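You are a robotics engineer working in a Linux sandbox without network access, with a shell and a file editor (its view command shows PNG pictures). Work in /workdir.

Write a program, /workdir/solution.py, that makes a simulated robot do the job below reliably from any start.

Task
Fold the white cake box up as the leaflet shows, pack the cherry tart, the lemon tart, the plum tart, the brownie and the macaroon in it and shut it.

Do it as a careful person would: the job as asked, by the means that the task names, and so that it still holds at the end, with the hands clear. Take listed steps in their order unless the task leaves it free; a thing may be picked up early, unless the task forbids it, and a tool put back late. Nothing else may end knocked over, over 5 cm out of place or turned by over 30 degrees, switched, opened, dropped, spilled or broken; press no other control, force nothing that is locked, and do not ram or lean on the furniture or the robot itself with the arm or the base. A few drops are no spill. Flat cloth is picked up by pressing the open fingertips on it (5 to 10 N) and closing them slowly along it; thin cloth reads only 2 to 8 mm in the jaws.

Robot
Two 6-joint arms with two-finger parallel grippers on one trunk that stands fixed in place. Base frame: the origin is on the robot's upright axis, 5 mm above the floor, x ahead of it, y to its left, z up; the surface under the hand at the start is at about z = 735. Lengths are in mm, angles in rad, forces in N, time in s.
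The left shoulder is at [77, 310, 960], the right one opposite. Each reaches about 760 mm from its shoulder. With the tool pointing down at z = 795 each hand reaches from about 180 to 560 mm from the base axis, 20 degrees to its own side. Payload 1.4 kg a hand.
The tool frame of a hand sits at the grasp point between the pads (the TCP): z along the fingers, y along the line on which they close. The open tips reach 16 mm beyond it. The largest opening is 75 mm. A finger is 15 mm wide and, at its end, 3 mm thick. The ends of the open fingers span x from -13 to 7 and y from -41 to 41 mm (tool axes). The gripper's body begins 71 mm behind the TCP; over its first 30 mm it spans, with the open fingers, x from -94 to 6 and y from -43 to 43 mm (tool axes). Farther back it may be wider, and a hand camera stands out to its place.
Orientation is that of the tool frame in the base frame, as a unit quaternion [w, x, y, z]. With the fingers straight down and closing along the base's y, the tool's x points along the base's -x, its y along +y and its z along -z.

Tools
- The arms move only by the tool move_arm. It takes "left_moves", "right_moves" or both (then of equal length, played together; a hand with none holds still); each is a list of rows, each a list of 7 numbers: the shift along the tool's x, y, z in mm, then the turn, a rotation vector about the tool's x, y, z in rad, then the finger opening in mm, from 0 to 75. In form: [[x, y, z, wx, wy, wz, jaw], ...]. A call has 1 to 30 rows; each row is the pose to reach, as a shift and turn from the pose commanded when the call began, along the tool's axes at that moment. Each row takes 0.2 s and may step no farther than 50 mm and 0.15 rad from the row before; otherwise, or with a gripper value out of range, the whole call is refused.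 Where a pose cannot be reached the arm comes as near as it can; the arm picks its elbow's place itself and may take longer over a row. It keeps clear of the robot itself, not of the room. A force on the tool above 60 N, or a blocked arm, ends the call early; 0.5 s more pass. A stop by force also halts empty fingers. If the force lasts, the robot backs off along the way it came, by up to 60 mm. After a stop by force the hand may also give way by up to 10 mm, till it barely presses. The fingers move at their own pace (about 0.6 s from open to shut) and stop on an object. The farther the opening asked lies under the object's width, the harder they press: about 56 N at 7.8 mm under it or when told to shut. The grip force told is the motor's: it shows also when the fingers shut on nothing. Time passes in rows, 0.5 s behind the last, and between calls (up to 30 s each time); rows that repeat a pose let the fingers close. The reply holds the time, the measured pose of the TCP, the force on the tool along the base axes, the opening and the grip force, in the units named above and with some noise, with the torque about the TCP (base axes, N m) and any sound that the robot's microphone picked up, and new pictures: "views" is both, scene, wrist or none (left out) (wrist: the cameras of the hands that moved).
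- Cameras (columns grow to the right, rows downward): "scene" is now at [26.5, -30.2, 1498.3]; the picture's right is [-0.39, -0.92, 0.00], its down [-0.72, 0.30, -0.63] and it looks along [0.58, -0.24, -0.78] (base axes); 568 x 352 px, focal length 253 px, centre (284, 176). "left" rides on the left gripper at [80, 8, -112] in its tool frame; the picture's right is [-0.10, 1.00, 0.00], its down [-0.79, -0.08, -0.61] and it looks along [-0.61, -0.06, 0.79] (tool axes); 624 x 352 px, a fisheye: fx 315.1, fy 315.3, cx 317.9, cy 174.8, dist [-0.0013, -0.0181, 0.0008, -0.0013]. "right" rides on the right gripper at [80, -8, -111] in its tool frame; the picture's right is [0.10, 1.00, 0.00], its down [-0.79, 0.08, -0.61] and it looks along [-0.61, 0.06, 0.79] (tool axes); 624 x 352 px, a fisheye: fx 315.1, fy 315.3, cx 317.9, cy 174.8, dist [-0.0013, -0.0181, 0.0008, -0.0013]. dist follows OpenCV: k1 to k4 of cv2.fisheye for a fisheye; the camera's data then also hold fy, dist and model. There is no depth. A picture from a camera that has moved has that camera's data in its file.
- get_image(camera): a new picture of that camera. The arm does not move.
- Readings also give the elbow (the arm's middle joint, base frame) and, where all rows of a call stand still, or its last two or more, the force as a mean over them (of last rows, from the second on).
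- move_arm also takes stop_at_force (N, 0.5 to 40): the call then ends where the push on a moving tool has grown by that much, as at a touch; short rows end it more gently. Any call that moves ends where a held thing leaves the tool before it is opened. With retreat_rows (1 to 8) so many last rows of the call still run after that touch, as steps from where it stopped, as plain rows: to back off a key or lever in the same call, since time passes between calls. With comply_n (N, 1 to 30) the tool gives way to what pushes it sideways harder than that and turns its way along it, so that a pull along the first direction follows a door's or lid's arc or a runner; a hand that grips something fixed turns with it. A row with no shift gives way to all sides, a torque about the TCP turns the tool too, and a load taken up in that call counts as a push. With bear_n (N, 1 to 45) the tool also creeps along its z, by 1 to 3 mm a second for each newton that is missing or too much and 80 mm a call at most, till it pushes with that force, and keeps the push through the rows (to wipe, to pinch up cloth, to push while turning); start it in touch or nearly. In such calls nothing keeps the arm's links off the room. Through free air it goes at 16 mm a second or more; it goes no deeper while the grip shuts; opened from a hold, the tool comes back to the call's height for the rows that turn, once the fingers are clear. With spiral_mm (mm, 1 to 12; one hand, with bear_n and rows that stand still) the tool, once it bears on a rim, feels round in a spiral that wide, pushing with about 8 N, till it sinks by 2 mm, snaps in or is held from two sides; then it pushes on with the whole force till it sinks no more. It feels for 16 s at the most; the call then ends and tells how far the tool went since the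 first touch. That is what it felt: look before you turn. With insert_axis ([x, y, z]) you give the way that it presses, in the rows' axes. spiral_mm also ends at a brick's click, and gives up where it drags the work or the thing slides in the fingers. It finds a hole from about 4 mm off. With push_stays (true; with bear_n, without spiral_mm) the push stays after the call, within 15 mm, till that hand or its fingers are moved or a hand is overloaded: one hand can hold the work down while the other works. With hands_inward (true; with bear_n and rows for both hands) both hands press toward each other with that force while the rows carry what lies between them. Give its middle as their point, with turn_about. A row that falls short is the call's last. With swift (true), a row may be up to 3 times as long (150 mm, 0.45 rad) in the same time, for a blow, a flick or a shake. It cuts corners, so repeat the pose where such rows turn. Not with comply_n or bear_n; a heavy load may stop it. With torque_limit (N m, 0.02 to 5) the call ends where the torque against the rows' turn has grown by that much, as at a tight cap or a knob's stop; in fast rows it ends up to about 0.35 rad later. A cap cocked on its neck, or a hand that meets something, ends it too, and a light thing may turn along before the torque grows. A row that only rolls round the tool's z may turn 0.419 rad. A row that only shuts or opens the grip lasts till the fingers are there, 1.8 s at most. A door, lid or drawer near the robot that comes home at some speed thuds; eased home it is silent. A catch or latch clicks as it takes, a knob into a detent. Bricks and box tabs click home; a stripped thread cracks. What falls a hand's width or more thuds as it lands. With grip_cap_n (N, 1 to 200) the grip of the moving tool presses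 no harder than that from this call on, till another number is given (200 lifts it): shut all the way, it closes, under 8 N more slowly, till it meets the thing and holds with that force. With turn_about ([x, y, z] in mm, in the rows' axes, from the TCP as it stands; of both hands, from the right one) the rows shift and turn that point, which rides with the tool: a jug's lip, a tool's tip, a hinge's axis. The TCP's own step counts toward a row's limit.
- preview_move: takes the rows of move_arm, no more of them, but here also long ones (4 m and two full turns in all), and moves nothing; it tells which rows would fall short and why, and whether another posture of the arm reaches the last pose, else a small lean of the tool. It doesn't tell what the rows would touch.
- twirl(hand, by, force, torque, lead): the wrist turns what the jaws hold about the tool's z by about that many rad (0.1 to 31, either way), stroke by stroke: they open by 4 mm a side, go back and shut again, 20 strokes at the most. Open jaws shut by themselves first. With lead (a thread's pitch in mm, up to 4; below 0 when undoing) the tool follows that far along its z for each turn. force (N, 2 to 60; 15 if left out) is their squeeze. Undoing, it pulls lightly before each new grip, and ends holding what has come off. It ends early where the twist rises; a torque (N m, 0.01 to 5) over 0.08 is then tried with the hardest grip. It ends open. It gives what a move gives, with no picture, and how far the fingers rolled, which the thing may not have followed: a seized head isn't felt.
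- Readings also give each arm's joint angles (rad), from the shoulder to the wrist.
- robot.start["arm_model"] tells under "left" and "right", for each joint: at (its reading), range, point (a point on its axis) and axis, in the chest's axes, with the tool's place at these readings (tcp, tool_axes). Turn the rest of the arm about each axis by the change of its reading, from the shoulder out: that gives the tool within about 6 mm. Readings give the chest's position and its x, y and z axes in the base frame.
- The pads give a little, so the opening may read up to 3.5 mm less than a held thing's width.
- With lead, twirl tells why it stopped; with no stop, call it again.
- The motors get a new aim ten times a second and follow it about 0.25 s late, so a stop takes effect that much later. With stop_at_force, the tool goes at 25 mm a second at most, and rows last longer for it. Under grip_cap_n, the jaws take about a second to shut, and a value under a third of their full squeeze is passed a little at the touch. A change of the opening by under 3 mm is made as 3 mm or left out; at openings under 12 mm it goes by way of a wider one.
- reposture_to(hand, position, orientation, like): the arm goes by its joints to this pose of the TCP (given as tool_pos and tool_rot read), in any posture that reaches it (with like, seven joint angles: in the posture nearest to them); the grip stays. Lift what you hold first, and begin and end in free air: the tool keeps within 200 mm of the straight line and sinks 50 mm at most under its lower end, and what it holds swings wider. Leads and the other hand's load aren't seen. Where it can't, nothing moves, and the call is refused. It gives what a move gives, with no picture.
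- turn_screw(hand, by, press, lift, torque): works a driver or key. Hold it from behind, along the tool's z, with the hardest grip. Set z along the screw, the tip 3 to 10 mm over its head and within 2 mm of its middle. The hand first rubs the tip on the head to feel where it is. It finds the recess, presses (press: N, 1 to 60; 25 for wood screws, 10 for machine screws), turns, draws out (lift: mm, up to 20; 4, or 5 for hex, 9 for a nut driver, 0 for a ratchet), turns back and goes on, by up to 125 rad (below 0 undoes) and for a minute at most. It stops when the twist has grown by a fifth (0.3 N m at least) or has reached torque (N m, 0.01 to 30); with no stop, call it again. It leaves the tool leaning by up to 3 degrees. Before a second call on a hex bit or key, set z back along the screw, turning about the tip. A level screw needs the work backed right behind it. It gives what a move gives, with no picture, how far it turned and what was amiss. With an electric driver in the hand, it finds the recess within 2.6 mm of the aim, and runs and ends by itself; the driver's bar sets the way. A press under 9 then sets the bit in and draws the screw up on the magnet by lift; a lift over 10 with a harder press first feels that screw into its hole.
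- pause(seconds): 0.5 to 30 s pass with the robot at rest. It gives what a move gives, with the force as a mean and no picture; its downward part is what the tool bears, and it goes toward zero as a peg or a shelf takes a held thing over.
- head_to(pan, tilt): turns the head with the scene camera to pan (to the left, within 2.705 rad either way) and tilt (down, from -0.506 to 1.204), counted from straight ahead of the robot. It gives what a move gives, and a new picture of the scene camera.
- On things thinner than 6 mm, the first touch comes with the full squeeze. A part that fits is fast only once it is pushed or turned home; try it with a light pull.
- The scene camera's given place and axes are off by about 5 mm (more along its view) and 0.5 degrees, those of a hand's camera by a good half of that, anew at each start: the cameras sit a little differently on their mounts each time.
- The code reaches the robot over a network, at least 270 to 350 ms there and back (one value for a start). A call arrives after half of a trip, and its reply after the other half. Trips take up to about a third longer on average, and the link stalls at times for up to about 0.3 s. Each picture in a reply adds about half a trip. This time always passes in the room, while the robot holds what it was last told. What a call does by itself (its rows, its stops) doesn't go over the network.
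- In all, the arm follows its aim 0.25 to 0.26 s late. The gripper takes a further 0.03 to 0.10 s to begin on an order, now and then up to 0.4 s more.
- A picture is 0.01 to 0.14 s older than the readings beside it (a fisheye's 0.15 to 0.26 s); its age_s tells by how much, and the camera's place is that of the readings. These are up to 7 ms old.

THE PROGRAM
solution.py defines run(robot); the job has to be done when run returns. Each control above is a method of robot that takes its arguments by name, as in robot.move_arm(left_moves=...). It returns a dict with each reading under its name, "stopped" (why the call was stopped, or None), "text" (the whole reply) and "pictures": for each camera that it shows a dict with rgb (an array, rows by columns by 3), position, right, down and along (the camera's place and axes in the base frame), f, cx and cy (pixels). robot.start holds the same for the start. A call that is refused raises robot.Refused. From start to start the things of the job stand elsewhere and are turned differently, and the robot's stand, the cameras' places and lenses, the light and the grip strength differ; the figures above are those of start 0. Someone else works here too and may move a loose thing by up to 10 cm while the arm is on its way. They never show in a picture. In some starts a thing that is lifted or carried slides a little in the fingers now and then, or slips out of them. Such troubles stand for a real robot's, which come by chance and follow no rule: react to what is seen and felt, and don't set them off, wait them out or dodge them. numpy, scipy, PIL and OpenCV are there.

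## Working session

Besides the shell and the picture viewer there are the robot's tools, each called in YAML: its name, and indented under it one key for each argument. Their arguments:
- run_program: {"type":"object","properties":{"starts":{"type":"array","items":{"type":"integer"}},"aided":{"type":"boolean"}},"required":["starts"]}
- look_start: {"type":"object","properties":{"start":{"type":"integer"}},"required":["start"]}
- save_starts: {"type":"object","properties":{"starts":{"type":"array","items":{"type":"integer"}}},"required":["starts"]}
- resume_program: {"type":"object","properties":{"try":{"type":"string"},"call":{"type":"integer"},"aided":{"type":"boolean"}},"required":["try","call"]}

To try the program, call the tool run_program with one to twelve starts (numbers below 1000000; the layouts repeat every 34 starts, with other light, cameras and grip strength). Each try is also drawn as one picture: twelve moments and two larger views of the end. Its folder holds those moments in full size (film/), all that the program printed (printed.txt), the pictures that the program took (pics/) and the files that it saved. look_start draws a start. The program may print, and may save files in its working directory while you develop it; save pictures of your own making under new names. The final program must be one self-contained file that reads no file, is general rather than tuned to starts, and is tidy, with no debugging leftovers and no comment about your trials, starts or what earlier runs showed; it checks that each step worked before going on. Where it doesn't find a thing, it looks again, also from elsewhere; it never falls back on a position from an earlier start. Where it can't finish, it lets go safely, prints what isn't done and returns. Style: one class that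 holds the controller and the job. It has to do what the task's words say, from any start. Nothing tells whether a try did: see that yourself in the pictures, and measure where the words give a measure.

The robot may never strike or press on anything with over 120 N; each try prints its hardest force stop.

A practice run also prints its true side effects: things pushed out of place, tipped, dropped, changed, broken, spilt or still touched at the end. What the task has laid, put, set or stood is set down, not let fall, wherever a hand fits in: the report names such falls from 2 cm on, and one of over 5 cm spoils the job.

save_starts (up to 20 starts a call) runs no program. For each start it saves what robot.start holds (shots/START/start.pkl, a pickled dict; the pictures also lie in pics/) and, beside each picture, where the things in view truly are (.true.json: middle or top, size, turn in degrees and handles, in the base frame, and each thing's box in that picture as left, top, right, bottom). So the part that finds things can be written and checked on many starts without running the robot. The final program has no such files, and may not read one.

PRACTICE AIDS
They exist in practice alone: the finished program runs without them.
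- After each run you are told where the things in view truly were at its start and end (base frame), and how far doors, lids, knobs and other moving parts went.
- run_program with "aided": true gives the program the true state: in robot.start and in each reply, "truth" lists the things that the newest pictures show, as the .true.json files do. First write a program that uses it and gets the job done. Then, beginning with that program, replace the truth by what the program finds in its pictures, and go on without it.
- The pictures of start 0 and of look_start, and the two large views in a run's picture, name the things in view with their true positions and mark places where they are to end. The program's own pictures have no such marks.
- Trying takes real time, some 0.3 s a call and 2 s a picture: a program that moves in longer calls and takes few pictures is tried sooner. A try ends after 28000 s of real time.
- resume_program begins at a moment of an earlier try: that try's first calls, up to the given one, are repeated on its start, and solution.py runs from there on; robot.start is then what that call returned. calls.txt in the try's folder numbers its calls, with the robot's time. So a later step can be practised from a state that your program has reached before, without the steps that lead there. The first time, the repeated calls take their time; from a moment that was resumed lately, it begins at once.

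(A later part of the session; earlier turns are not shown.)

run_program:
  starts: [20,2,13]
  aided: true

```text
start 20: the program ran to its end; ended at 53 s after 16 calls; force stops 0; side effects: none; picture: runs/017_start20/film.png
truly, at the start (base frame, mm): white cake box middle [417.0, -49.0, 747.0], turned -174.0 degrees; cherry tart middle [408.0, 350.0, 768.0], turned 107.0 degrees; white cake box inside top [418.0, -50.0, 749.0], turned -174.0 degrees; lemon tart middle [430.0, 273.0, 768.0], turned 144.0 degrees; plum tart middle [453.0, 196.0, 768.0], turned -179.0 degrees; brownie middle [346.0, 294.0, 770.0], turned 115.0 degrees; macaroon middle [372.0, 208.0, 770.0], turned 107.0 degrees; white cake box right front ear middle [290.0, 47.0, 747.0], turned to 0.0 degrees (shut 90.0, open 0.0); white cake box right side middle [301.0, -61.0, 747.0], turned to 0.0 degrees (shut 90.0, open 0.0); white cake box front wall middle [406.0, 58.0, 747.0], turned to -0.0 degrees (shut 90.0, open 0.0); white cake box wall top middle [404.0, 82.0, 747.0], turned to -0.0 degrees (shut 90.0, open 0.0); white cake box right back ear middle [312.0, -167.0, 747.0], turned to 0.0 degrees (shut 90.0, open 0.0); cooling board middle [395.0, 262.0, 752.0], turned -163.0 degrees; white cake box inner wall middle [401.0, 105.0, 747.0], turned to 0.0 degrees (shut 90.0, open 0.0); white cake box back wall middle [429.0, -155.0, 747.0], turned to -0.0 degrees (shut 90.0, open 0.0); white cake box left front ear middle [522.0, 72.0, 747.0], turned to 0.0 degrees (shut 90.0, open 0.0)
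truly, at the end (base frame, mm): white cake box middle [410.0, -47.0, 747.0], turned -174.0 degrees; cherry tart middle [408.0, 350.0, 768.0], turned 107.0 degrees; white cake box inside top [410.0, -48.0, 749.0], turned -174.0 degrees; lemon tart middle [430.0, 273.0, 768.0], turned 144.0 degrees; plum tart middle [453.0, 196.0, 768.0], turned -179.0 degrees; brownie middle [346.0, 294.0, 770.0], turned 115.0 degrees; macaroon middle [372.0, 208.0, 770.0], turned 107.0 degrees; white cake box right side middle [294.0, -60.0, 747.0], turned to 0.0 degrees (shut 90.0, open 0.0); white cake box right front ear middle [282.0, 48.0, 747.0], turned to 0.1 degrees (shut 90.0, open 0.0); white cake box right back ear middle [306.0, -166.0, 747.0], turned to 0.1 degrees (shut 90.0, open 0.0); white cake box front wall middle [398.0, 60.0, 747.0], turned to 0.0 degrees (shut 90.0, open 0.0); white cake box back wall middle [422.0, -153.0, 747.0], turned to 0.0 degrees (shut 90.0, open 0.0); white cake box wall top middle [396.0, 84.0, 747.0], turned to -0.0 degrees (shut 90.0, open 0.0); white cake box inner wall middle [393.0, 107.0, 747.0], turned to -0.0 degrees (shut 90.0, open 0.0); white cake box left side middle [527.0, -34.0, 747.0], turned to 0.0 degrees (shut 90.0, open 0.0); white cake box right lid wing middle [327.0, -269.0, 747.0], turned to 0.0 degrees (shut 90.0, open 0.0)
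truly, parts that move: white cake box right front ear turns from 90 (shut) to 0 (open) degrees: 0 at the start, 0 to 0.1 on the way, 0.1 at the end; white cake box right side turns from 90 (shut) to 0 (open) degrees: 0 at the start, 0 to 0 on the way, 0 at the end; white cake box front wall turns from 90 (shut) to 0 (open) degrees: -0 at the start, -0 to -0 on the way, 0 at the end; white cake box wall top turns from 90 (shut) to 0 (open) degrees: -0 at the start, -0 to -0 on the way, -0 at the end; white cake box right back ear turns from 90 (shut) to 0 (open) degrees: 0 at the start, 0 to 0.1 on the way, 0.1 at the end; white cake box inner wall turns from 90 (shut) to 0 (open) degrees: 0 at the start, 0 to 0 on the way, -0 at the end; white cake box back wall turns from 90 (shut) to 0 (open) degrees: -0 at the start, -0 to -0 on the way, 0 at the end; white cake box left front ear turns from 90 (shut) to 0 (open) degrees: 0 at the start, 0 to 0 on the way, 0 at the end
tips False [-0. -0.  0.]
   fit [248.4 251.3] box [417.  -49.  745.5] -174.0
   fit [214. 216.] box [416.9 -49.  745.5] -174.0
   fit [157.7 159.7] box [416.8 -49.  745.5] -174.1
sideR flip 1 to 47.0
  5 press: in [-18.1  -5. ] out [56.8 -4.9] tilt 0.1 w 74.9 g 0.1 F [-0.2 -0.6 27. ]  
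  6 roll: in [-22.6  -1. ] out [25.9 22.1] tilt 25.5 w 53.8 g 0.0 F [-0.5  0.3 29. ]  
   fit [171.3 192.3] box [412.4 -46.8 745.5] -174.1
  7 up: in [-31.5  45.3] out [42.7 45.9] tilt 0.4 w 74.2 g 0.2 F [ 1.6 -1.7 -0. ]  box[416, -48, 747] y-174 t0
sideR flip 1 to 77.84279534632407
  8 press: in [-18.5  -3.8] out [50.7 -1.6] tilt 1.8 w 69.3 g 0.7 F [ 0.  -0.8 26.9]  
  9 roll: in [-21.6  -1.4] out [15.5 16.5] tilt 25.8 w 41.2 g 0.0 F [-2.3  2.  29.1]  
   fit [129.  194.9] box [411.1 -45.4 745.5] -173.8
 10 up: in [-29.6  54.9] out [40.  54.8] tilt -0.0 w 69.6 g 0.1 F [ 0.4 -0.4 -1.6]  box[413, -47, 747] y-174 t0
sideR flip 1 to 99.84112481711784
 11 press: in [-19.5  -3.4] out [35.  -1.8] tilt 1.7 w 54.5 g 0.1 F [ 1.4  0.6 27.7]  
 12 roll: in [-23.8  -1.1] out [ 8.  14.3] tilt 25.9 w 35.3 g 0.1 F [-0.9  2.5 30.3]  
   fit [122. 188.] box [409.1 -44.6 745.5] -173.6
 13 up: in [-29.   55.1] out [25.8 55.5] tilt 0.4 w 54.8 g 0.0 F [ 1.2 -0.5 -1.9]  box[411, -47, 747] y-174 t0
sideR flip 1 to 106.84200789449842
 14 press: in [-19.8  -3.3] out [19.8 -1.8] tilt 2.1 w 39.6 g 0.9 F [ 0.3 -0.  29.4]  
 15 roll: in [-24.4  -1.2] out [ 2.6 12. ] tilt 26.1 w 30.0 g 0.1 F [-0.9  1.4 30.3]  
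   fit [127.9 157.9] box [407.5 -44.5 745.5] -173.6
 16 up: in [-27.4  57. ] out [11.9 57.3] tilt 0.5 w 39.3 g 0.0 F [-2.4  2.3 -0.7]  box[410, -47, 747] y-174 t0

start 2: the program ran to its end; ended at 20 s after 6 calls; force stops 0; side effects: cake box is still touched; picture: runs/017_start2/film.png
truly, at the start (base frame, mm): white cake box middle [365.0, -83.0, 747.0], turned -158.0 degrees; cherry tart middle [521.0, 304.0, 768.0], turned 77.0 degrees; white cake box inside top [366.0, -84.0, 748.0], turned -158.0 degrees; lemon tart middle [502.0, 226.0, 768.0], turned 114.0 degrees; plum tart middle [484.0, 148.0, 768.0], turned 151.0 degrees; brownie middle [440.0, 286.0, 769.0], turned 85.0 degrees; macaroon middle [419.0, 199.0, 770.0], turned 77.0 degrees; white cake box right front ear middle [216.0, -26.0, 747.0], turned to 0.0 degrees (shut 90.0, open 0.0); white cake box front wall middle [325.0, 17.0, 747.0], turned to -0.0 degrees (shut 90.0, open 0.0); white cake box wall top middle [316.0, 39.0, 747.0], turned to -0.0 degrees (shut 90.0, open 0.0); white cake box inner wall middle [307.0, 61.0, 747.0], turned to 0.0 degrees (shut 90.0, open 0.0); white cake box right side middle [257.0, -127.0, 747.0], turned to 0.0 degrees (shut 90.0, open 0.0); white cake box left front ear middle [433.0, 62.0, 747.0], turned to 0.0 degrees (shut 90.0, open 0.0); white cake box left side middle [474.0, -39.0, 747.0], turned to 0.0 degrees (shut 90.0, open 0.0); white cake box right back ear middle [297.0, -225.0, 747.0], turned to 0.0 degrees (shut 90.0, open 0.0); white cake box back wall middle [406.0, -182.0, 747.0], turned to -0.0 degrees (shut 90.0, open 0.0)
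truly, at the end (base frame, mm): white cake box middle [365.0, -83.0, 747.0], turned -158.0 degrees; cherry tart middle [521.0, 304.0, 768.0], turned 77.0 degrees; white cake box inside top [366.0, -84.0, 748.0], turned -158.0 degrees; lemon tart middle [502.0, 226.0, 768.0], turned 114.0 degrees; plum tart middle [484.0, 148.0, 768.0], turned 151.0 degrees; brownie middle [440.0, 286.0, 769.0], turned 85.0 degrees; macaroon middle [419.0, 199.0, 770.0], turned 77.0 degrees; white cake box right side middle [257.0, -127.0, 747.0], turned to 0.0 degrees (shut 90.0, open 0.0); white cake box right back ear middle [297.0, -225.0, 747.0], turned to 0.0 degrees (shut 90.0, open 0.0); white cake box right front ear middle [216.0, -26.0, 747.0], turned to 0.0 degrees (shut 90.0, open 0.0); white cake box back wall middle [406.0, -182.0, 747.0], turned to 0.0 degrees (shut 90.0, open 0.0); white cake box front wall middle [325.0, 17.0, 747.0], turned to 0.0 degrees (shut 90.0, open 0.0); white cake box wall top middle [316.0, 39.0, 747.0], turned to -0.0 degrees (shut 90.0, open 0.0); white cake box inner wall middle [307.0, 61.0, 747.0], turned to -0.0 degrees (shut 90.0, open 0.0); white cake box right lid wing middle [345.0, -320.0, 747.0], turned to 0.0 degrees (shut 90.0, open 0.0); white cake box left side middle [474.0, -39.0, 747.0], turned to 0.0 degrees (shut 90.0, open 0.0)
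truly, parts that move: white cake box right front ear turns from 90 (shut) to 0 (open) degrees: 0 at the start, 0 to 0 on the way, 0 at the end; white cake box front wall turns from 90 (shut) to 0 (open) degrees: -0 at the start, -0 to -0 on the way, 0 at the end; white cake box wall top turns from 90 (shut) to 0 (open) degrees: -0 at the start, -0 to -0 on the way, -0 at the end; white cake box inner wall turns from 90 (shut) to 0 (open) degrees: 0 at the start, 0 to 0 on the way, -0 at the end; white cake box right side turns from 90 (shut) to 0 (open) degrees: 0 at the start, 0 to 0 on the way, 0 at the end; white cake box left front ear turns from 90 (shut) to 0 (open) degrees: 0 at the start, 0 to 0 on the way, 0 at the end; white cake box left side turns from 90 (shut) to 0 (open) degrees: 0 at the start, 0 to 0 on the way, 0 at the end; white cake box right back ear turns from 90 (shut) to 0 (open) degrees: 0 at the start, 0 to 0 on the way, 0 at the end
tips True [ 0.3 -4.1  1.6]
   fit [247.2 260.2] box [365.  -83.  745.5] -158.0
   fit [193.1 195.1] box [364.9 -83.  745.5] -158.1
   fit [144.2 147.2] box [364.9 -83.  745.5] -158.1
sideR flip -1 to 47.0
  !! 6 right hand out of reach, approached as far as the arm can: row 6 (row 6: the arm would meet the robot's body; short by 14.0 mm and 0.052 rad)
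Traceback (most recent call last):
  File "solution.py", line 707, in run
    try: exp(s)
         ~~~^^^
  File "solution.py", line 743, in exp
    reached=stroke(s,'right','sideR',41,target)
  File "solution.py", line 729, in stroke
    s.move(**{h:[p['above']]+p['down']},speed=80,hold=1); tell(s,'press',h,name)
    ~~~~~~^^^^^^^^^^^^^^^^^^^^^^^^^^^^^^^^^^^^^^^^^^^^^^
  File "solution.py", line 304, in move
    raise Trouble(f"a move ended early ({reply['stopped'] or 'out of reach'})")
<run_path>.Trouble: a move ended early (out of reach)

start 13: the program ran to its end; ended at 15 s after 5 calls; force stops 0; side effects: cake box is still touched; picture: runs/017_start13/film.png
truly, at the start (base frame, mm): white cake box middle [376.0, -135.0, 747.0], turned -179.0 degrees; cherry tart middle [300.0, 186.0, 768.0], turned -110.0 degrees; white cake box inside top [376.0, -137.0, 748.0], turned -179.0 degrees; lemon tart middle [328.0, 261.0, 768.0], turned -73.0 degrees; plum tart middle [356.0, 336.0, 768.0], turned -36.0 degrees; brownie middle [383.0, 194.0, 769.0], turned -102.0 degrees; macaroon middle [414.0, 279.0, 770.0], turned -110.0 degrees; white cake box right front ear middle [258.0, -28.0, 747.0], turned to 0.0 degrees (shut 90.0, open 0.0); white cake box front wall middle [375.0, -28.0, 747.0], turned to -0.0 degrees (shut 90.0, open 0.0); white cake box wall top middle [374.0, -4.0, 747.0], turned to -0.0 degrees (shut 90.0, open 0.0); white cake box inner wall middle [374.0, 19.0, 747.0], turned to 0.0 degrees (shut 90.0, open 0.0); white cake box right side middle [259.0, -137.0, 747.0], turned to 0.0 degrees (shut 90.0, open 0.0); cooling board middle [363.0, 249.0, 751.0], turned -20.0 degrees; white cake box left front ear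 middle [492.0, -25.0, 747.0], turned to 0.0 degrees (shut 90.0, open 0.0); white cake box right back ear middle [260.0, -243.0, 747.0], turned to 0.0 degrees (shut 90.0, open 0.0); white cake box back wall middle [377.0, -243.0, 747.0], turned to -0.0 degrees (shut 90.0, open 0.0)
truly, at the end (base frame, mm): white cake box middle [376.0, -135.0, 747.0], turned -179.0 degrees; cherry tart middle [300.0, 186.0, 768.0], turned -110.0 degrees; white cake box inside top [376.0, -137.0, 748.0], turned -179.0 degrees; lemon tart middle [328.0, 261.0, 768.0], turned -73.0 degrees; plum tart middle [356.0, 336.0, 768.0], turned -36.0 degrees; brownie middle [383.0, 194.0, 769.0], turned -102.0 degrees; macaroon middle [414.0, 279.0, 770.0], turned -110.0 degrees; white cake box right side middle [259.0, -137.0, 747.0], turned to 0.0 degrees (shut 90.0, open 0.0); white cake box right back ear middle [260.0, -243.0, 747.0], turned to 0.0 degrees (shut 90.0, open 0.0); white cake box right front ear middle [258.0, -28.0, 747.0], turned to 0.0 degrees (shut 90.0, open 0.0); white cake box back wall middle [377.0, -243.0, 747.0], turned to 0.0 degrees (shut 90.0, open 0.0); white cake box front wall middle [375.0, -28.0, 747.0], turned to 0.0 degrees (shut 90.0, open 0.0); white cake box wall top middle [374.0, -4.0, 747.0], turned to -0.0 degrees (shut 90.0, open 0.0); white cake box inner wall middle [374.0, 19.0, 747.0], turned to -0.0 degrees (shut 90.0, open 0.0); white cake box right lid wing middle [271.0, -349.0, 747.0], turned to 0.0 degrees (shut 90.0, open 0.0); white cake box left side middle [493.0, -134.0, 747.0], turned to 0.0 degrees (shut 90.0, open 0.0)
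truly, parts that move: white cake box right front ear turns from 90 (shut) to 0 (open) degrees: 0 at the start, 0 to 0 on the way, 0 at the end; white cake box front wall turns from 90 (shut) to 0 (open) degrees: -0 at the start, -0 to -0 on the way, 0 at the end; white cake box wall top turns from 90 (shut) to 0 (open) degrees: -0 at the start, -0 to -0 on the way, -0 at the end; white cake box inner wall turns from 90 (shut) to 0 (open) degrees: 0 at the start, 0 to 0 on the way, -0 at the end; white cake box right side turns from 90 (shut) to 0 (open) degrees: 0 at the start, 0 to 0 on the way, 0 at the end; white cake box left front ear turns from 90 (shut) to 0 (open) degrees: 0 at the start, 0 to 0 on the way, 0 at the end; white cake box right back ear turns from 90 (shut) to 0 (open) degrees: 0 at the start, 0 to 0 on the way, 0 at the end; white cake box back wall turns from 90 (shut) to 0 (open) degrees: -0 at the start, -0 to -0 on the way, 0 at the end
tips False [-0. -0.  0.]
   fit [260.1 263.1] box [ 375.9 -135.   745.5] -179.0
   fit [208.1 213.1] box [ 375.9 -135.   745.5] -179.0
   fit [156.6 158.6] box [ 375.9 -135.   745.5] -179.0
sideR flip 1 to 47.0
  !! 5 right hand out of reach, approached as far as the arm can: row 6 (row 6: the arm would meet the robot's body; short by 4.0 mm and 0.017 rad)
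Traceback (most recent call last):
  File "solution.py", line 707, in run
    try: exp(s)
         ~~~^^^
  File "solution.py", line 743, in exp
    reached=stroke(s,'right','sideR',41,target)
  File "solution.py", line 729, in stroke
    s.move(**{h:[p['above']]+p['down']},speed=80,hold=1); tell(s,'press',h,name)
    ~~~~~~^^^^^^^^^^^^^^^^^^^^^^^^^^^^^^^^^^^^^^^^^^^^^^
  File "solution.py", line 304, in move
    raise Trouble(f"a move ended early ({reply['stopped'] or 'out of reach'})")
<run_path>.Trouble: a move ended early (out of reach)
```

```bash
cd /workdir; ls runs | tail -3
```

```text
017_start13
017_start2
017_start20
```

```bash
cd /workdir; cp dev/exp.py dev/exp_stroke.py; cat > /tmp/e.py <<'E'
import re
def exp(s):
    s.truth_init(); s.travel('left',pose(np.diag([-1.,1,-1]),[250,480,1000]))
    back=inverse(s.forward('right',s.aim['right'])[0]); out=[]
    for z in (690,760,900):
      for y in (60,0,-70,-140,-200):
        for hd,lean in ((180,0),(250,0),(110,0),(250,20),(250,-20)):
            R=about([0,1,0],lean)@about(UP,hd)@np.diag([1.,-1,-1])
            Ms=[pose(R,[x,y,z]) for x in np.arange(330,30,-10.)]
            rows=[[*map(float,(back@M)[:3,3]),*map(float,rotvec((back@M)[:3,:3])),60.] for M in Ms]
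            r=s.robot.preview_move(right_moves=rows); out.append((Ms,r.get('text','')))
    print(out[0][1]); print(out[12][1][:600]); pickle.dump(out,open('prev.pkl','wb'))
E
bash dev/mk.sh /tmp/e.py; python3 dev/fake.py 20; ls runs/017_start20/pics; rm -f /tmp/*.png; python3 dev/mont.py /tmp/m.png 2 1 $(ls runs/017_start20/pics/*right.png | head -6)
```

```text
t: 0.0
left_tool_pos: [298.8, 258.0, 1002.8]
left_tool_rot: [0.0, 0.0, 1.0, 0.002]
left_ft_force: [-1.2, 0.9, 0.5]
left_moment: [0.0, 0.0, 0.01]
left_gripper_width: 74.9
left_grasp_force: 0.2
left_joint angles: [0.148, 0.056, 0.0, 1.679, 1.408, 1.573, 0.148]
left_elbow: [94.0, 295.0, 1223.9]
right_tool_pos: [273.0, 0.3, 960.7]
right_tool_rot: [0.002, -0.002, 1.0, 0.002]
right_ft_force: [-0.2, -0.1, -0.4]
right_moment: [0.0, 0.03, -0.04]
right_gripper_width: 74.9
right_grasp_force: 0.0
right_joint angles: [0.864, 0.48, 0.0, 1.302, 1.354, 1.573, 0.86]
right_elbow: [152.1, -192.0, 1194.0]
chest position: [0.2, 0.0, 960.0]
chest axes: [[1.0, 0.0, 0.0], [0.0, 1.0, 0.0], [0.0, 0.0, 1.0]]
head pan, tilt: [0.201, 1.087]
t: 0.0
left_tool_pos: [298.8, 258.0, 1002.8]
left_tool_rot: [0.0, 0.0, 1.0, 0.002]
left_ft_force: [-1.2, 0.9, 0.5]
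left_moment: [0.0, 0.0, 0.01]
left_gripper_width: 74.9
left_grasp_force: 0.2
left_joint angles: [0.148, 0.056, 0.0, 1.679, 1.408, 1.573, 0.148]
left_elbow: [94.0, 295.0, 1223.9]
right_tool_pos: [273.0, 0.3, 960.7]
right_tool_rot: [0.002, -0.002, 1.0, 0.002]
right_ft_force: [-0.2, -0.1, -0.4]
right_moment: [0.0, 0.03, -0.04]
right_gripper_width: 74.9
right_grasp_force: 0.0
right_joint angles: [0.864, 0.48, 0.0, 1.302, 1.354, 1.573, 0.86]
right_elbow: [152.1, -192.0, 1194.0]
chest p
== start 20 time 3
000_left.json
000_left.png
000_right.json
000_right.png
000_scene.json
000_scene.png
002_right.json
002_right.png
004_right.json
004_right.png
005_right.json
005_right.png
008_right.json
008_right.png
010_right.json
010_right.png
013_right.json
013_right.png
014_right.json
014_right.png
017_right.json
017_right.png
019_right.json
019_right.png
022_right.json
022_right.png
023_right.json
023_right.png
```

View /tmp/m.png

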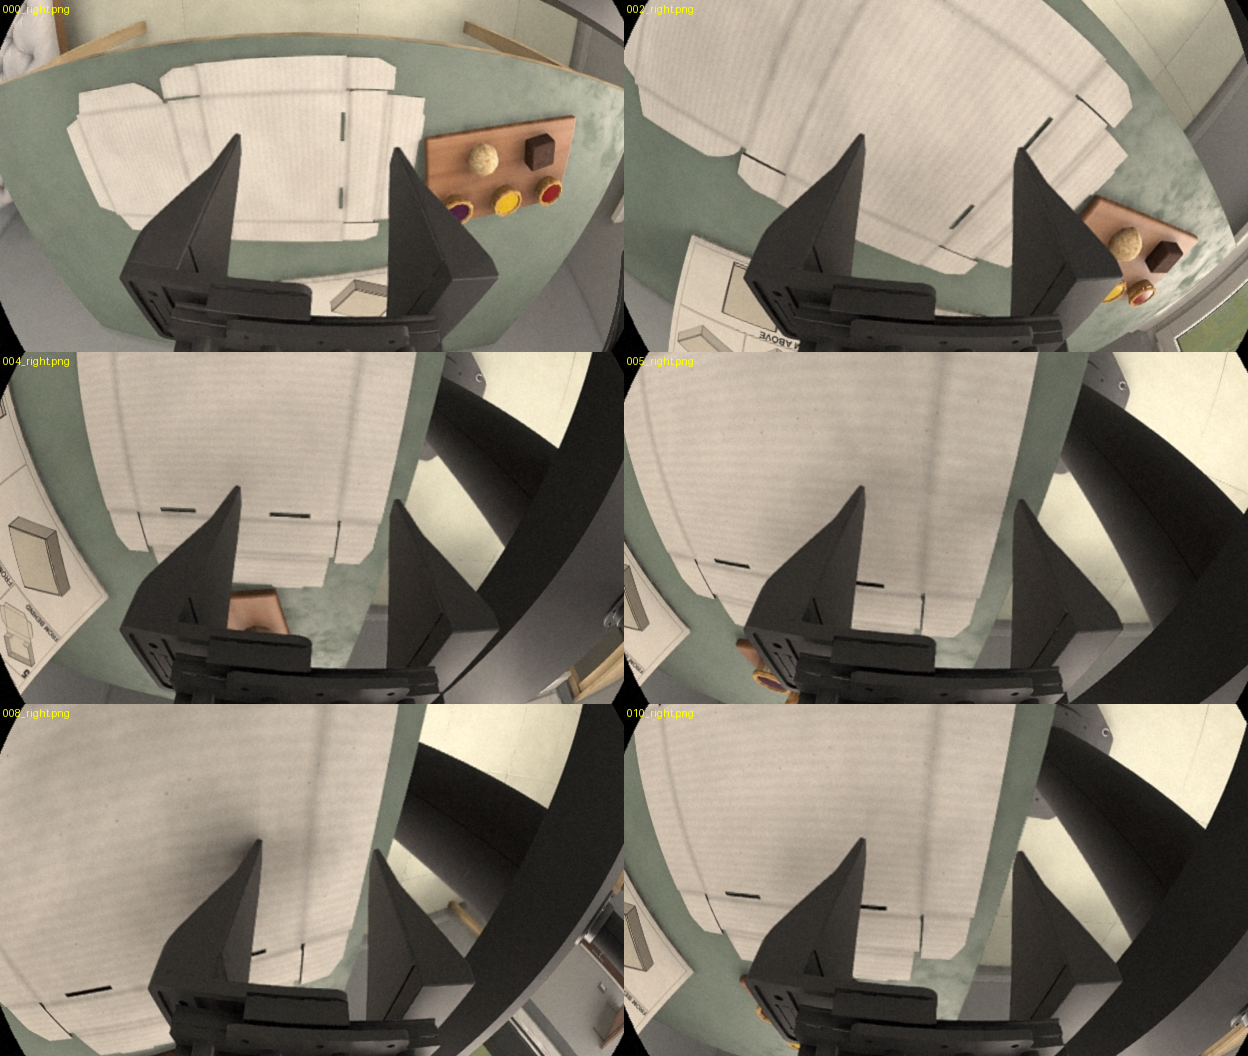

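run_program:
  starts: [20]
  aided: true

```text
start 20: the program ran to its end; ended at 26 s after 76 calls; force stops 0; side effects: none; picture: runs/018_start20/film.png
truly, at the start (base frame, mm): white cake box middle [417.0, -49.0, 747.0], turned -174.0 degrees; cherry tart middle [408.0, 350.0, 768.0], turned 107.0 degrees; white cake box inside top [418.0, -50.0, 749.0], turned -174.0 degrees; lemon tart middle [430.0, 273.0, 768.0], turned 144.0 degrees; plum tart middle [453.0, 196.0, 768.0], turned -179.0 degrees; brownie middle [346.0, 294.0, 770.0], turned 115.0 degrees; macaroon middle [372.0, 208.0, 770.0], turned 107.0 degrees; white cake box right front ear middle [290.0, 47.0, 747.0], turned to 0.0 degrees (shut 90.0, open 0.0); white cake box right side middle [301.0, -61.0, 747.0], turned to 0.0 degrees (shut 90.0, open 0.0); white cake box front wall middle [406.0, 58.0, 747.0], turned to -0.0 degrees (shut 90.0, open 0.0); white cake box wall top middle [404.0, 82.0, 747.0], turned to -0.0 degrees (shut 90.0, open 0.0); white cake box right back ear middle [312.0, -167.0, 747.0], turned to 0.0 degrees (shut 90.0, open 0.0); cooling board middle [395.0, 262.0, 752.0], turned -163.0 degrees; white cake box inner wall middle [401.0, 105.0, 747.0], turned to 0.0 degrees (shut 90.0, open 0.0); white cake box back wall middle [429.0, -155.0, 747.0], turned to -0.0 degrees (shut 90.0, open 0.0); white cake box left front ear middle [522.0, 72.0, 747.0], turned to 0.0 degrees (shut 90.0, open 0.0)
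truly, at the end (base frame, mm): white cake box middle [417.0, -49.0, 747.0], turned -174.0 degrees; cherry tart middle [408.0, 350.0, 768.0], turned 107.0 degrees; white cake box inside top [418.0, -50.0, 749.0], turned -174.0 degrees; lemon tart middle [430.0, 273.0, 768.0], turned 144.0 degrees; plum tart middle [453.0, 196.0, 768.0], turned -179.0 degrees; brownie middle [346.0, 294.0, 770.0], turned 115.0 degrees; macaroon middle [372.0, 208.0, 770.0], turned 107.0 degrees; white cake box right front ear middle [290.0, 47.0, 747.0], turned to 0.0 degrees (shut 90.0, open 0.0); white cake box right side middle [301.0, -61.0, 747.0], turned to 0.0 degrees (shut 90.0, open 0.0); white cake box front wall middle [406.0, 58.0, 747.0], turned to -0.0 degrees (shut 90.0, open 0.0); white cake box wall top middle [404.0, 82.0, 747.0], turned to -0.0 degrees (shut 90.0, open 0.0); white cake box right back ear middle [312.0, -167.0, 747.0], turned to 0.0 degrees (shut 90.0, open 0.0); white cake box inner wall middle [401.0, 105.0, 747.0], turned to 0.0 degrees (shut 90.0, open 0.0); white cake box back wall middle [429.0, -155.0, 747.0], turned to -0.0 degrees (shut 90.0, open 0.0); white cake box left front ear middle [522.0, 72.0, 747.0], turned to 0.0 degrees (shut 90.0, open 0.0); white cake box left side middle [534.0, -36.0, 747.0], turned to 0.0 degrees (shut 90.0, open 0.0)
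truly, parts that move: white cake box right front ear turns from 90 (shut) to 0 (open) degrees: 0 at the start, 0 to 0 on the way, 0 at the end; white cake box right side turns from 90 (shut) to 0 (open) degrees: 0 at the start, 0 to 0 on the way, 0 at the end; white cake box front wall turns from 90 (shut) to 0 (open) degrees: -0 at the start, -0 to -0 on the way, -0 at the end; white cake box wall top turns from 90 (shut) to 0 (open) degrees: -0 at the start, -0 to -0 on the way, -0 at the end; white cake box right back ear turns from 90 (shut) to 0 (open) degrees: 0 at the start, 0 to 0 on the way, 0 at the end; white cake box inner wall turns from 90 (shut) to 0 (open) degrees: 0 at the start, 0 to 0 on the way, 0 at the end; white cake box back wall turns from 90 (shut) to 0 (open) degrees: -0 at the start, -0 to -0 on the way, -0 at the end; white cake box left front ear turns from 90 (shut) to 0 (open) degrees: 0 at the start, 0 to 0 on the way, 0 at the end
right hand would fall short: row 8, 9, 10, 11, 12, 13, 14, 15, 16, 17, 18, 19, 20, 21, 22, 23, 24, 25, 26, 27, 28, 29, 30 (row 8: the arm would meet the robot's body; short by 6.0 mm and 0.0 rad; no clear posture reaches the last pose from here)
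right hand would fall short: row 13, 14, 15, 16, 17, 18, 19, 20, 21, 22, 23, 24, 25, 26, 27, 28, 29, 30 (row 13: joint 6 at its end (1 is at the shoulder); short by 9.0 mm and 0.0 rad; no clear posture reaches the last pose from here)
```

```bash
cd /workdir; cat > /tmp/t.py <<'E'
import sys,pickle,re; sys.path.insert(0,'/workdir')
import numpy as np, solution as S
np.set_printoptions(precision=0,suppress=True,linewidth=200)
class R: start=pickle.load(open('shots/20/start.pkl','rb'))
k=S.CakeBoxPacker(R); k.goal['right']=k.goal['right']._replace(jaw=60)
for Ms,t in pickle.load(open('runs/018_start20/prev.pkl','rb')):
    m=re.search(r'\(row (\d+): (.*?); short by ([\d.]+) mm',t)
    if not m or 'body' not in m.group(2): continue
    M=Ms[int(m.group(1))-1].copy(); M[0,3]+=float(m.group(3)); q=k.solve('right',M)
    if q is None: continue
    parts,links=k.arm_points('right',q); j=k.forward('right',q)[2]
    a=parts[np.linalg.norm(parts[:,:2],axis=1).argmin()]; b=parts[parts[:,0].argmin()]
    print(M[:3,3],'x',(M[:3,0]*10),'near',a,round(np.hypot(*a[:2])),'minx',b,'W',j[5],round(np.hypot(*j[5,:2])),'j4',j[3])
E
python3 /tmp/t.py
```

```text
[266.  60. 690.] x [-10.   0.   0.] near [171.  38. 816.] 175 minx [171.  38. 816.] W [310.  60. 856.] 316 j4 [310.  60. 930.]
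[199.  60. 690.] x [-3. -9.  0.] near [146. -22. 816.] 147 minx [145.  72. 756.] W [214. 101. 856.] 237 j4 [214. 101. 930.]
[241.  60. 690.] x [-3. -9. -1.] near [148. -22. 790.] 150 minx [148. -22. 790.] W [198. 101. 851.] 223 j4 [195.  93. 925.]
[266.   0. 690.] x [-10.   0.   0.] near [171. -22. 816.] 172 minx [171. -22. 816.] W [310.  -0. 856.] 310 j4 [310.  -0. 930.]
[199.   0. 690.] x [-3. -9.  0.] near [145.  12. 756.] 145 minx [145.  12. 756.] W [214.  41. 856.] 218 j4 [214.  41. 930.]
[158.   0. 690.] x [-3. -9.  1.] near [122.   5. 686.] 122 minx [122.   5. 686.] W [229.  41. 841.] 233 j4 [234.  52. 914.]
[242.   0. 690.] x [-3. -9. -1.] near [150.  21. 859.] 152 minx [149. -82. 790.] W [199.  41. 851.] 204 j4 [195.  32. 925.]
[266. -70. 690.] x [-10.   0.   0.] near [171. -48. 816.] 178 minx [171. -92. 816.] W [310. -70. 856.] 318 j4 [310. -70. 930.]
[199. -70. 690.] x [-3. -9.  0.] near [145. -58. 756.] 156 minx [145. -58. 756.] W [214. -29. 856.] 216 j4 [214. -29. 930.]
[158. -70. 690.] x [-3. -9.  1.] near [126. -54. 685.] 137 minx [122. -65. 686.] W [229. -29. 841.] 231 j4 [236. -17. 914.]
[242. -70. 690.] x [-3. -9. -1.] near [150. -49. 859.] 158 minx [ 149. -152.  790.] W [199. -29. 851.] 201 j4 [194. -39. 924.]
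[ 268. -140.  690.] x [-10.   0.   0.] near [ 173. -118.  816.] 209 minx [ 173. -162.  816.] W [ 312. -140.  856.] 342 j4 [ 312. -140.  930.]
[ 199. -140.  690.] x [-3. -9.  0.] near [179. -33. 745.] 182 minx [ 145. -128.  756.] W [214. -99. 856.] 236 j4 [214. -99. 930.]
[ 219. -140.  690.] x [-3.  9.  0.] near [166. -58. 816.] 176 minx [ 165. -152.  756.] W [ 234. -181.  856.] 296 j4 [ 234. -181.  930.]
[ 158. -140.  690.] x [-3. -9.  1.] near [146. -70. 737.] 162 minx [ 122. -135.  686.] W [229. -99. 841.] 249 j4 [240. -86. 913.]
[ 241. -140.  690.] x [-3. -9. -1.] near [171. -55. 867.] 180 minx [ 148. -222.  790.] W [198. -99. 851.] 221 j4 [ 190. -111.  924.]
[ 268. -200.  690.] x [-10.   0.   0.] near [ 173. -178.  816.] 248 minx [ 173. -222.  816.] W [ 312. -200.  856.] 371 j4 [ 312. -200.  930.]
[ 199. -200.  690.] x [-3. -9.  0.] near [179. -93. 745.] 202 minx [ 145. -188.  756.] W [ 214. -159.  856.] 266 j4 [ 214. -159.  930.]
[ 219. -200.  690.] x [-3.  9.  0.] near [ 166. -118.  816.] 204 minx [ 165. -212.  756.] W [ 234. -241.  856.] 336 j4 [ 234. -241.  930.]
[ 158. -200.  690.] x [-3. -9.  1.] near [158. -93. 748.] 184 minx [ 122. -195.  686.] W [ 229. -159.  841.] 279 j4 [ 244. -146.  912.]
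[ 242. -200.  690.] x [-3. -9. -1.] near [ 172. -115.  867.] 207 minx [ 149. -282.  790.] W [ 199. -159.  851.] 255 j4 [ 186. -172.  923.]
[171.  60. 760.] x [-10.   0.   0.] near [ 76.  38. 886.] 85 minx [ 76.  38. 886.] W [215.  60. 926.] 223 j4 [ 215.   60. 1000.]
[226.  60. 760.] x [-3. -9.  0.] near [173. -22. 886.] 174 minx [172.  72. 826.] W [241. 101. 926.] 261 j4 [ 241.  101. 1000.]
[244.  60. 760.] x [-3. -9. -1.] near [151. -22. 860.] 153 minx [151. -22. 860.] W [201. 101. 921.] 225 j4 [198.  93. 995.]
[171.   0. 760.] x [-10.   0.   0.] near [ 76. -22. 886.] 79 minx [ 76. -22. 886.] W [215.  -0. 926.] 215 j4 [ 215.   -0. 1000.]
[227.   0. 760.] x [-3. -9.  0.] near [173.  12. 826.] 173 minx [173.  12. 826.] W [242.  41. 926.] 246 j4 [ 242.   41. 1000.]
[204.   0. 760.] x [-3. -9.  1.] near [168.   5. 756.] 168 minx [168.   5. 756.] W [275.  41. 911.] 278 j4 [283.  53. 984.]
[244.   0. 760.] x [-3. -9. -1.] near [152.  21. 929.] 154 minx [151. -82. 860.] W [201.  41. 921.] 205 j4 [197.  32. 995.]
[171. -70. 760.] x [-10.   0.   0.] near [ 76. -48. 886.] 90 minx [ 76. -92. 886.] W [215. -70. 926.] 226 j4 [ 215.  -70. 1000.]
[227. -70. 760.] x [-3. -9.  0.] near [173. -58. 826.] 182 minx [173. -58. 826.] W [242. -29. 926.] 244 j4 [ 242.  -29. 1000.]
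[204. -70. 760.] x [-3. -9.  1.] near [172. -54. 755.] 180 minx [168. -65. 756.] W [275. -29. 911.] 277 j4 [285. -16. 983.]
[244. -70. 760.] x [-3. -9. -1.] near [152. -49. 929.] 160 minx [ 151. -152.  860.] W [201. -29. 921.] 203 j4 [196. -40. 994.]
[ 172. -140.  760.] x [-10.   0.   0.] near [  77. -118.  886.] 141 minx [  77. -162.  858.] W [ 216. -140.  926.] 257 j4 [ 216. -140. 1000.]
[ 227. -140.  760.] x [-3. -9.  0.] near [207. -33. 815.] 210 minx [ 173. -128.  826.] W [242. -99. 926.] 261 j4 [ 242.  -99. 1000.]
[ 225. -140.  760.] x [-3.  9.  0.] near [172. -58. 858.] 181 minx [ 171. -152.  810.] W [ 240. -181.  926.] 301 j4 [ 240. -181. 1000.]
[ 204. -140.  760.] x [-3. -9.  1.] near [192. -70. 807.] 204 minx [ 168. -135.  756.] W [275. -99. 911.] 292 j4 [289. -86. 983.]
[ 244. -140.  760.] x [-3. -9. -1.] near [174. -55. 937.] 183 minx [ 151. -222.  860.] W [201. -99. 921.] 224 j4 [ 193. -111.  994.]
[ 192. -200.  760.] x [-10.   0.   0.] near [  97. -178.  886.] 203 minx [  97. -222.  886.] W [ 236. -200.  926.] 309 j4 [ 236. -200. 1000.]
[ 227. -200.  760.] x [-3. -9.  0.] near [207. -93. 815.] 227 minx [ 173. -188.  826.] W [ 242. -159.  926.] 289 j4 [ 242. -159. 1000.]
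[ 225. -200.  760.] x [-3.  9.  0.] near [ 172. -118.  886.] 209 minx [ 171. -212.  826.] W [ 240. -241.  926.] 340 j4 [ 240. -241. 1000.]
[ 204. -200.  760.] x [-3. -9.  1.] near [204. -93. 818.] 225 minx [ 168. -195.  756.] W [ 275. -159.  911.] 318 j4 [ 293. -147.  982.]
[ 244. -200.  760.] x [-3. -9. -1.] near [ 174. -115.  937.] 209 minx [ 151. -282.  860.] W [ 201. -159.  921.] 256 j4 [ 188. -172.  993.]
[ 54.  60. 900.] x [-3. -9. -1.] near [-29. -22. 974.] 37 minx [ -39.  -22. 1000.] W [  11.  101. 1061.] 102 j4 [  11.  105. 1135.]
[ 86.   0. 900.] x [-10.   0.   0.] near [  -9.  -22. 1026.] 24 minx [  -9.  -22. 1026.] W [ 130.   -0. 1066.] 130 j4 [ 130.   -0. 1140.]
[ 61.   0. 900.] x [-3. -9. -1.] near [ -2.   9. 943.] 9 minx [ -32.  -82. 1000.] W [  18.   41. 1061.] 45 j4 [  18.   45. 1135.]
[ 71. -70. 900.] x [-3. -9. -1.] near [   1.   15. 1077.] 15 minx [ -22. -152. 1000.] W [  28.  -29. 1061.] 40 j4 [  28.  -26. 1135.]
[  67. -140.  900.] x [-3. -9. -1.] near [ 23. -36. 991.] 43 minx [ -26. -222. 1000.] W [  24.  -99. 1061.] 102 j4 [  23.  -94. 1135.]
[ 123. -200.  900.] x [-10.   0.   0.] near [  28. -178. 1026.] 180 minx [  28. -222.  998.] W [ 167. -200. 1066.] 261 j4 [ 167. -200. 1140.]
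[ 144. -200.  900.] x [-3. -9.  0.] near [124. -93. 955.] 155 minx [  90. -188.  966.] W [ 159. -159. 1066.] 225 j4 [ 159. -159. 1140.]
[ 165. -200.  900.] x [-3.  9.  0.] near [ 112. -118. 1026.] 163 minx [ 111. -212.  966.] W [ 180. -241. 1066.] 301 j4 [ 180. -241. 1140.]
[ 109. -200.  900.] x [-3. -9.  1.] near [109. -93. 958.] 144 minx [  73. -195.  896.] W [ 180. -159. 1051.] 240 j4 [ 191. -146. 1123.]
[ 185. -200.  900.] x [-3. -9. -1.] near [ 115. -115. 1077.] 163 minx [  92. -282. 1000.] W [ 142. -159. 1061.] 213 j4 [ 136. -170. 1134.]
```

```bash
cd /workdir; python3 - <<'E'
s=open('dev/p1_arm.py').read()
s=s.replace('''                 cdist(parts, other_links).min() - 80, cdist(parts, other_parts).min() - 50,
                 np.linalg.norm(links[:, :2], axis=1).min() - 190, np.linalg.norm(parts[:, :2], axis=1).min() - 140]
        return min(room)
''','''                 cdist(parts, other_links).min() - 80, cdist(parts, other_parts).min() - 50]
        aim = self.sprung(hand, q, way.push)
        parts = self.arm_points(hand, aim)[0]
        room.append(np.maximum(parts[:, 0] - 178, np.minimum(parts[:, 2] - self.chest[2] + 50, parts[:, 0] - 110)).min())
        return min(*room, 500 * (np.minimum(aim - SPAN[0], SPAN[1] - aim).min() + .03))
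''')
s=s.replace('''            aims.append(q + lead * JOINT_LAG + row.push @ self.forward(hand, q)[1] / STIFFNESS)
''','''            aims.append(self.sprung(hand, q, row.push) + lead * JOINT_LAG)
''')
s=s.replace('''    def aims(self, hand, rows):
        """The joint angles to command for the rows: led by the joints' friction, and sprung for the push."""''','''    def sprung(self, hand, q, push):
        """The command under which the soft joints rest at q and exert the push."""
        return q + push @ self.forward(hand, q)[1] / STIFFNESS if push.any() else q

    def aims(self, hand, rows):
        """The joint angles to command for the rows, each joint led by its friction."""''')
open('dev/p1_arm.py','w').write(s)
s=open('dev/p0_head.py').read()
s=s.replace("STIFFNESS = np.array([80, 80, 80, 10, 10, 10]) * 1000.","STIFFNESS = np.array([68, 68, 68, 8.5, 8.5, 8.5]) * 1000")
open('dev/p0_head.py','w').write(s)
s=open('dev/exp_stroke.py').read()
a=s.index('def calib'); b=s.index('def stroke')
open('dev/dbg.py','a').write('''PARK={h:pose(np.diag([-1.,1,-1]),[250,480*k,1000]) for h,k in (('left',1),('right',-1))}
def calib(s,h,heads=(90,30)):
    for p,hd in zip(((20,20,80),(60,0,110)),heads):
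        r=s.travel(h,s.at(p,hd),75,hold=2,views='wrist')
        if r['pictures'] and hd==heads[0]: print('tips',s.find_fingertips(h,r['pictures'][h]),s.mount[h])
        s.see(r)
def tell(s,tag,h,name,r=None):
    x=s.x; note=''
    if r and r['pictures']:
        keep=s.x.copy(),s.P.copy(); s.truth_angles(.5); i=np.arange(36)[SLACK[h]]; s.P[i,i]+=np.array([10,10,10,.05,.05,.05])**2
        x=s.x
        for _ in range(2): x,_,t=s.fit(s.views({h:r['pictures'][h]}),x,(30,20,12,6,4,3))
        s.x,s.P=keep; note=f'[{t[0].sum()/t[1].sum():.2f}]'
    w=s.reading[h+'_gripper_width']; C=s.box(x)@inverse(s.box())@s.crease(name); M=inverse(C)@s.tool(h,x)
    a,b=sorted([apply(M,(0.5,k*w/2,16)) for k in(1,-1)],key=lambda p:p[1])
    print(f"{s.ncall:3d} {tag}{note}: in",a[1:],'out',b[1:],f"tilt {np.degrees(np.arctan2(*(b-a)[:0:-1])):.1f} pitch {np.degrees(M[0,2]):.1f} w {w:.1f} g {s.reading[h+'_grasp_force']:.1f} F",C[:3,:3].T@s.reading[h+'_ft_force'],s.tangles(),s.tbox() if tag=='up' else '')
''')
E
cat > dev/exp.py <<'E'
def stroke(s,h,name,L,target,along=0,steps=(1,2,3,5,9),pre=0,**k):
    def room(f):
        p=s.pinch(name,L,f,along,target,**k); return min(s.clearance(h,w,s.obstacles(False))-abs(s.solve(h,w.pose)[5] if s.solve(h,w.pose) is not None else 0) for w in (p['above'],p['roll'][0],p['roll'][-1]))
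    f=max((1,-1),key=room); p=s.pinch(name,L,f,along,target,**k)
    if np.linalg.norm(gap(s.goal[h].pose,p['above'].pose)*[1,1,1,100,100,100])>60:
        r=s.travel(h,p['above'].pose,p['above'].jaw,hold=2,views='wrist',grip=200); s.see(r); p=s.pinch(name,L,f,along,target,**k)
    print(name,'flip',f,'to',p['angle'],'room',room(f),k)
    r=s.move(**{h:[p['above']]+p['down']},speed=80,hold=1,views='wrist'); tell(s,'press',h,name,r)
    a=0
    for b in steps:
        r=s.move(**{h:[p['roll'][0]]*(3*(a==0))+p['roll'][a:b]},speed=60,hold=1,grip=p['squeeze'],views='wrist'); tell(s,'roll',h,name,r); a=b
        if b>1 and s.reading[h+'_grasp_force']<1: break
    s.loosen(**{name:(p['angle'],1)}); up=s.pinch(name,L,f,along,target,**k)['above']
    r=s.move(**{h:p['back']+[p['back'][-1]._replace(pose=pose(p=[0,0,up.pose[2,3]-p['back'][-1].pose[2,3]])@p['back'][-1].pose)]},speed=80,hold=2,grip=200,views='wrist')
    s.truth_angles()
    if getattr(s.robot,'fake',0): s.loosen(**{name:(p['angle']-17,1)})
    s.loosen(4,2); s.see(r); tell(s,'up',h,name)
    return p['angle']
def exp(s):
    s.truth_init()
    s.travel('left',PARK['left'])
    calib(s,'right')
    stroke(s,'right','sideR',41,100)
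    stroke(s,'right','sideR',41,100,inset=15)
E
bash dev/mk.sh; python3 dev/fake.py 20 | grep -v fit | grep flip
```

```text
sideR flip 1 to 47.0 room 3.2515670383399176 {}
sideR flip 1 to 67.0 room 12.509809516699164 {'inset': 15}
```

run_program:
  starts: [20]
  aided: true

```text
start 20: the program ran to its end; ended at 38 s after 13 calls; force stops 0; side effects: none; picture: runs/019_start20/film.png
truly, at the start (base frame, mm): white cake box middle [417.0, -49.0, 747.0], turned -174.0 degrees; cherry tart middle [408.0, 350.0, 768.0], turned 107.0 degrees; white cake box inside top [418.0, -50.0, 749.0], turned -174.0 degrees; lemon tart middle [430.0, 273.0, 768.0], turned 144.0 degrees; plum tart middle [453.0, 196.0, 768.0], turned -179.0 degrees; brownie middle [346.0, 294.0, 770.0], turned 115.0 degrees; macaroon middle [372.0, 208.0, 770.0], turned 107.0 degrees; white cake box right front ear middle [290.0, 47.0, 747.0], turned to 0.0 degrees (shut 90.0, open 0.0); white cake box right side middle [301.0, -61.0, 747.0], turned to 0.0 degrees (shut 90.0, open 0.0); white cake box front wall middle [406.0, 58.0, 747.0], turned to -0.0 degrees (shut 90.0, open 0.0); white cake box wall top middle [404.0, 82.0, 747.0], turned to -0.0 degrees (shut 90.0, open 0.0); white cake box right back ear middle [312.0, -167.0, 747.0], turned to 0.0 degrees (shut 90.0, open 0.0); cooling board middle [395.0, 262.0, 752.0], turned -163.0 degrees; white cake box inner wall middle [401.0, 105.0, 747.0], turned to 0.0 degrees (shut 90.0, open 0.0); white cake box back wall middle [429.0, -155.0, 747.0], turned to -0.0 degrees (shut 90.0, open 0.0); white cake box left front ear middle [522.0, 72.0, 747.0], turned to 0.0 degrees (shut 90.0, open 0.0)
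truly, at the end (base frame, mm): white cake box middle [415.0, -48.0, 747.0], turned -174.0 degrees; cherry tart middle [408.0, 350.0, 768.0], turned 107.0 degrees; white cake box inside top [415.0, -50.0, 749.0], turned -174.0 degrees; lemon tart middle [430.0, 273.0, 768.0], turned 144.0 degrees; plum tart middle [453.0, 196.0, 768.0], turned -179.0 degrees; brownie middle [346.0, 294.0, 770.0], turned 115.0 degrees; macaroon middle [372.0, 208.0, 770.0], turned 107.0 degrees; white cake box right side middle [299.0, -61.0, 747.0], turned to 0.1 degrees (shut 90.0, open 0.0); white cake box right back ear middle [310.0, -167.0, 747.0], turned to 0.0 degrees (shut 90.0, open 0.0); white cake box right front ear middle [287.0, 48.0, 747.0], turned to 0.1 degrees (shut 90.0, open 0.0); white cake box back wall middle [427.0, -155.0, 747.0], turned to 0.0 degrees (shut 90.0, open 0.0); white cake box front wall middle [404.0, 59.0, 747.0], turned to 0.1 degrees (shut 90.0, open 0.0); white cake box wall top middle [401.0, 82.0, 747.0], turned to -0.0 degrees (shut 90.0, open 0.0); white cake box inner wall middle [398.0, 106.0, 747.0], turned to -0.0 degrees (shut 90.0, open 0.0); white cake box right lid wing middle [331.0, -270.0, 747.0], turned to 0.0 degrees (shut 90.0, open 0.0); white cake box left side middle [532.0, -36.0, 747.0], turned to 0.0 degrees (shut 90.0, open 0.0)
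truly, parts that move: white cake box right front ear turns from 90 (shut) to 0 (open) degrees: 0 at the start, 0 to 0.1 on the way, 0.1 at the end; white cake box right side turns from 90 (shut) to 0 (open) degrees: 0 at the start, 0 to 5.2 on the way, 0.1 at the end; white cake box front wall turns from 90 (shut) to 0 (open) degrees: -0 at the start, -0 to 0.1 on the way, 0.1 at the end; white cake box wall top turns from 90 (shut) to 0 (open) degrees: -0 at the start, -0 to -0 on the way, -0 at the end; white cake box right back ear turns from 90 (shut) to 0 (open) degrees: 0 at the start, 0 to 0 on the way, 0 at the end; white cake box inner wall turns from 90 (shut) to 0 (open) degrees: 0 at the start, 0 to 0 on the way, -0 at the end; white cake box back wall turns from 90 (shut) to 0 (open) degrees: -0 at the start, -0 to -0 on the way, 0 at the end; white cake box left front ear turns from 90 (shut) to 0 (open) degrees: 0 at the start, 0 to 0 on the way, 0 at the end
tips True [ 3.3 -1.3 -0.2]
   fit [150.  151.9] box [417.  -49.  745.5] -174.0
   fit [288.5 290.4] box [416.9 -49.  745.5] -174.0
   fit [163.5 165.5] box [416.8 -49.  745.5] -174.1
sideR flip 1 to 47.0 room -4.2345200623627015 {}
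  5 press[0.98]: in [-26.8   5.4] out [48.1  3.7] tilt -1.2 pitch -0.0 w 74.9 g 0.4 F [ 0.6 -0.9 33. ]  
  6 roll[0.99]: in [-26.3   5.1] out [40.4  4. ] tilt -0.9 pitch 0.3 w 66.7 g 14.2 F [ 1.5 -1.3 32. ]  
  7 roll[0.98]: in [-27.    5.8] out [39.7  8.1] tilt 2.0 pitch 0.1 w 66.7 g 13.2 F [-0.7  1.3 34.6] sideR=5 
  8 roll[0.99]: in [-27.    5.8] out [32.5 11.4] tilt 5.4 pitch -0.1 w 59.7 g 0.1 F [ 1.1 -0.7 33. ] sideR=1 
   fit [173.9 198.9] box [414.1 -48.1 745.5] -174.2
  9 up: in [-29.9  45.1] out [44.3 45.7] tilt 0.4 pitch -0.3 w 74.2 g 0.0 F [-0.1  0.5 -1. ] sideR=1 box[416, -48, 747] y-174 t0
sideR flip 1 to 66.83408227003716 room 2.8346492513076877 {'inset': 15}
 10 press[0.99]: in [-13.4   5.6] out [43.   6.2] tilt 0.6 pitch 0.0 w 56.4 g 0.0 F [ 1.6 -0.2 30.9] sideR=1 
 11 roll[1.00]: in [-13.1   4.8] out [29.5  5.1] tilt 0.3 pitch 0.3 w 42.6 g 1.4 F [ 2.  -3.3 32.8]  
 12 roll[1.00]: in [-13.5   5.3] out [28.6  8. ] tilt 3.7 pitch -0.1 w 42.2 g 0.1 F [ 1.8 -1.8 32.5]  
   fit [131.  199.4] box [407.5 -46.9 745.5] -175.9
 13 up: in [-20.9  51.3] out [35.9 51.7] tilt 0.4 pitch 0.0 w 56.8 g 0.0 F [ 0.3  0.2 -0.2]  box[415, -48, 747] y-174 t0
```

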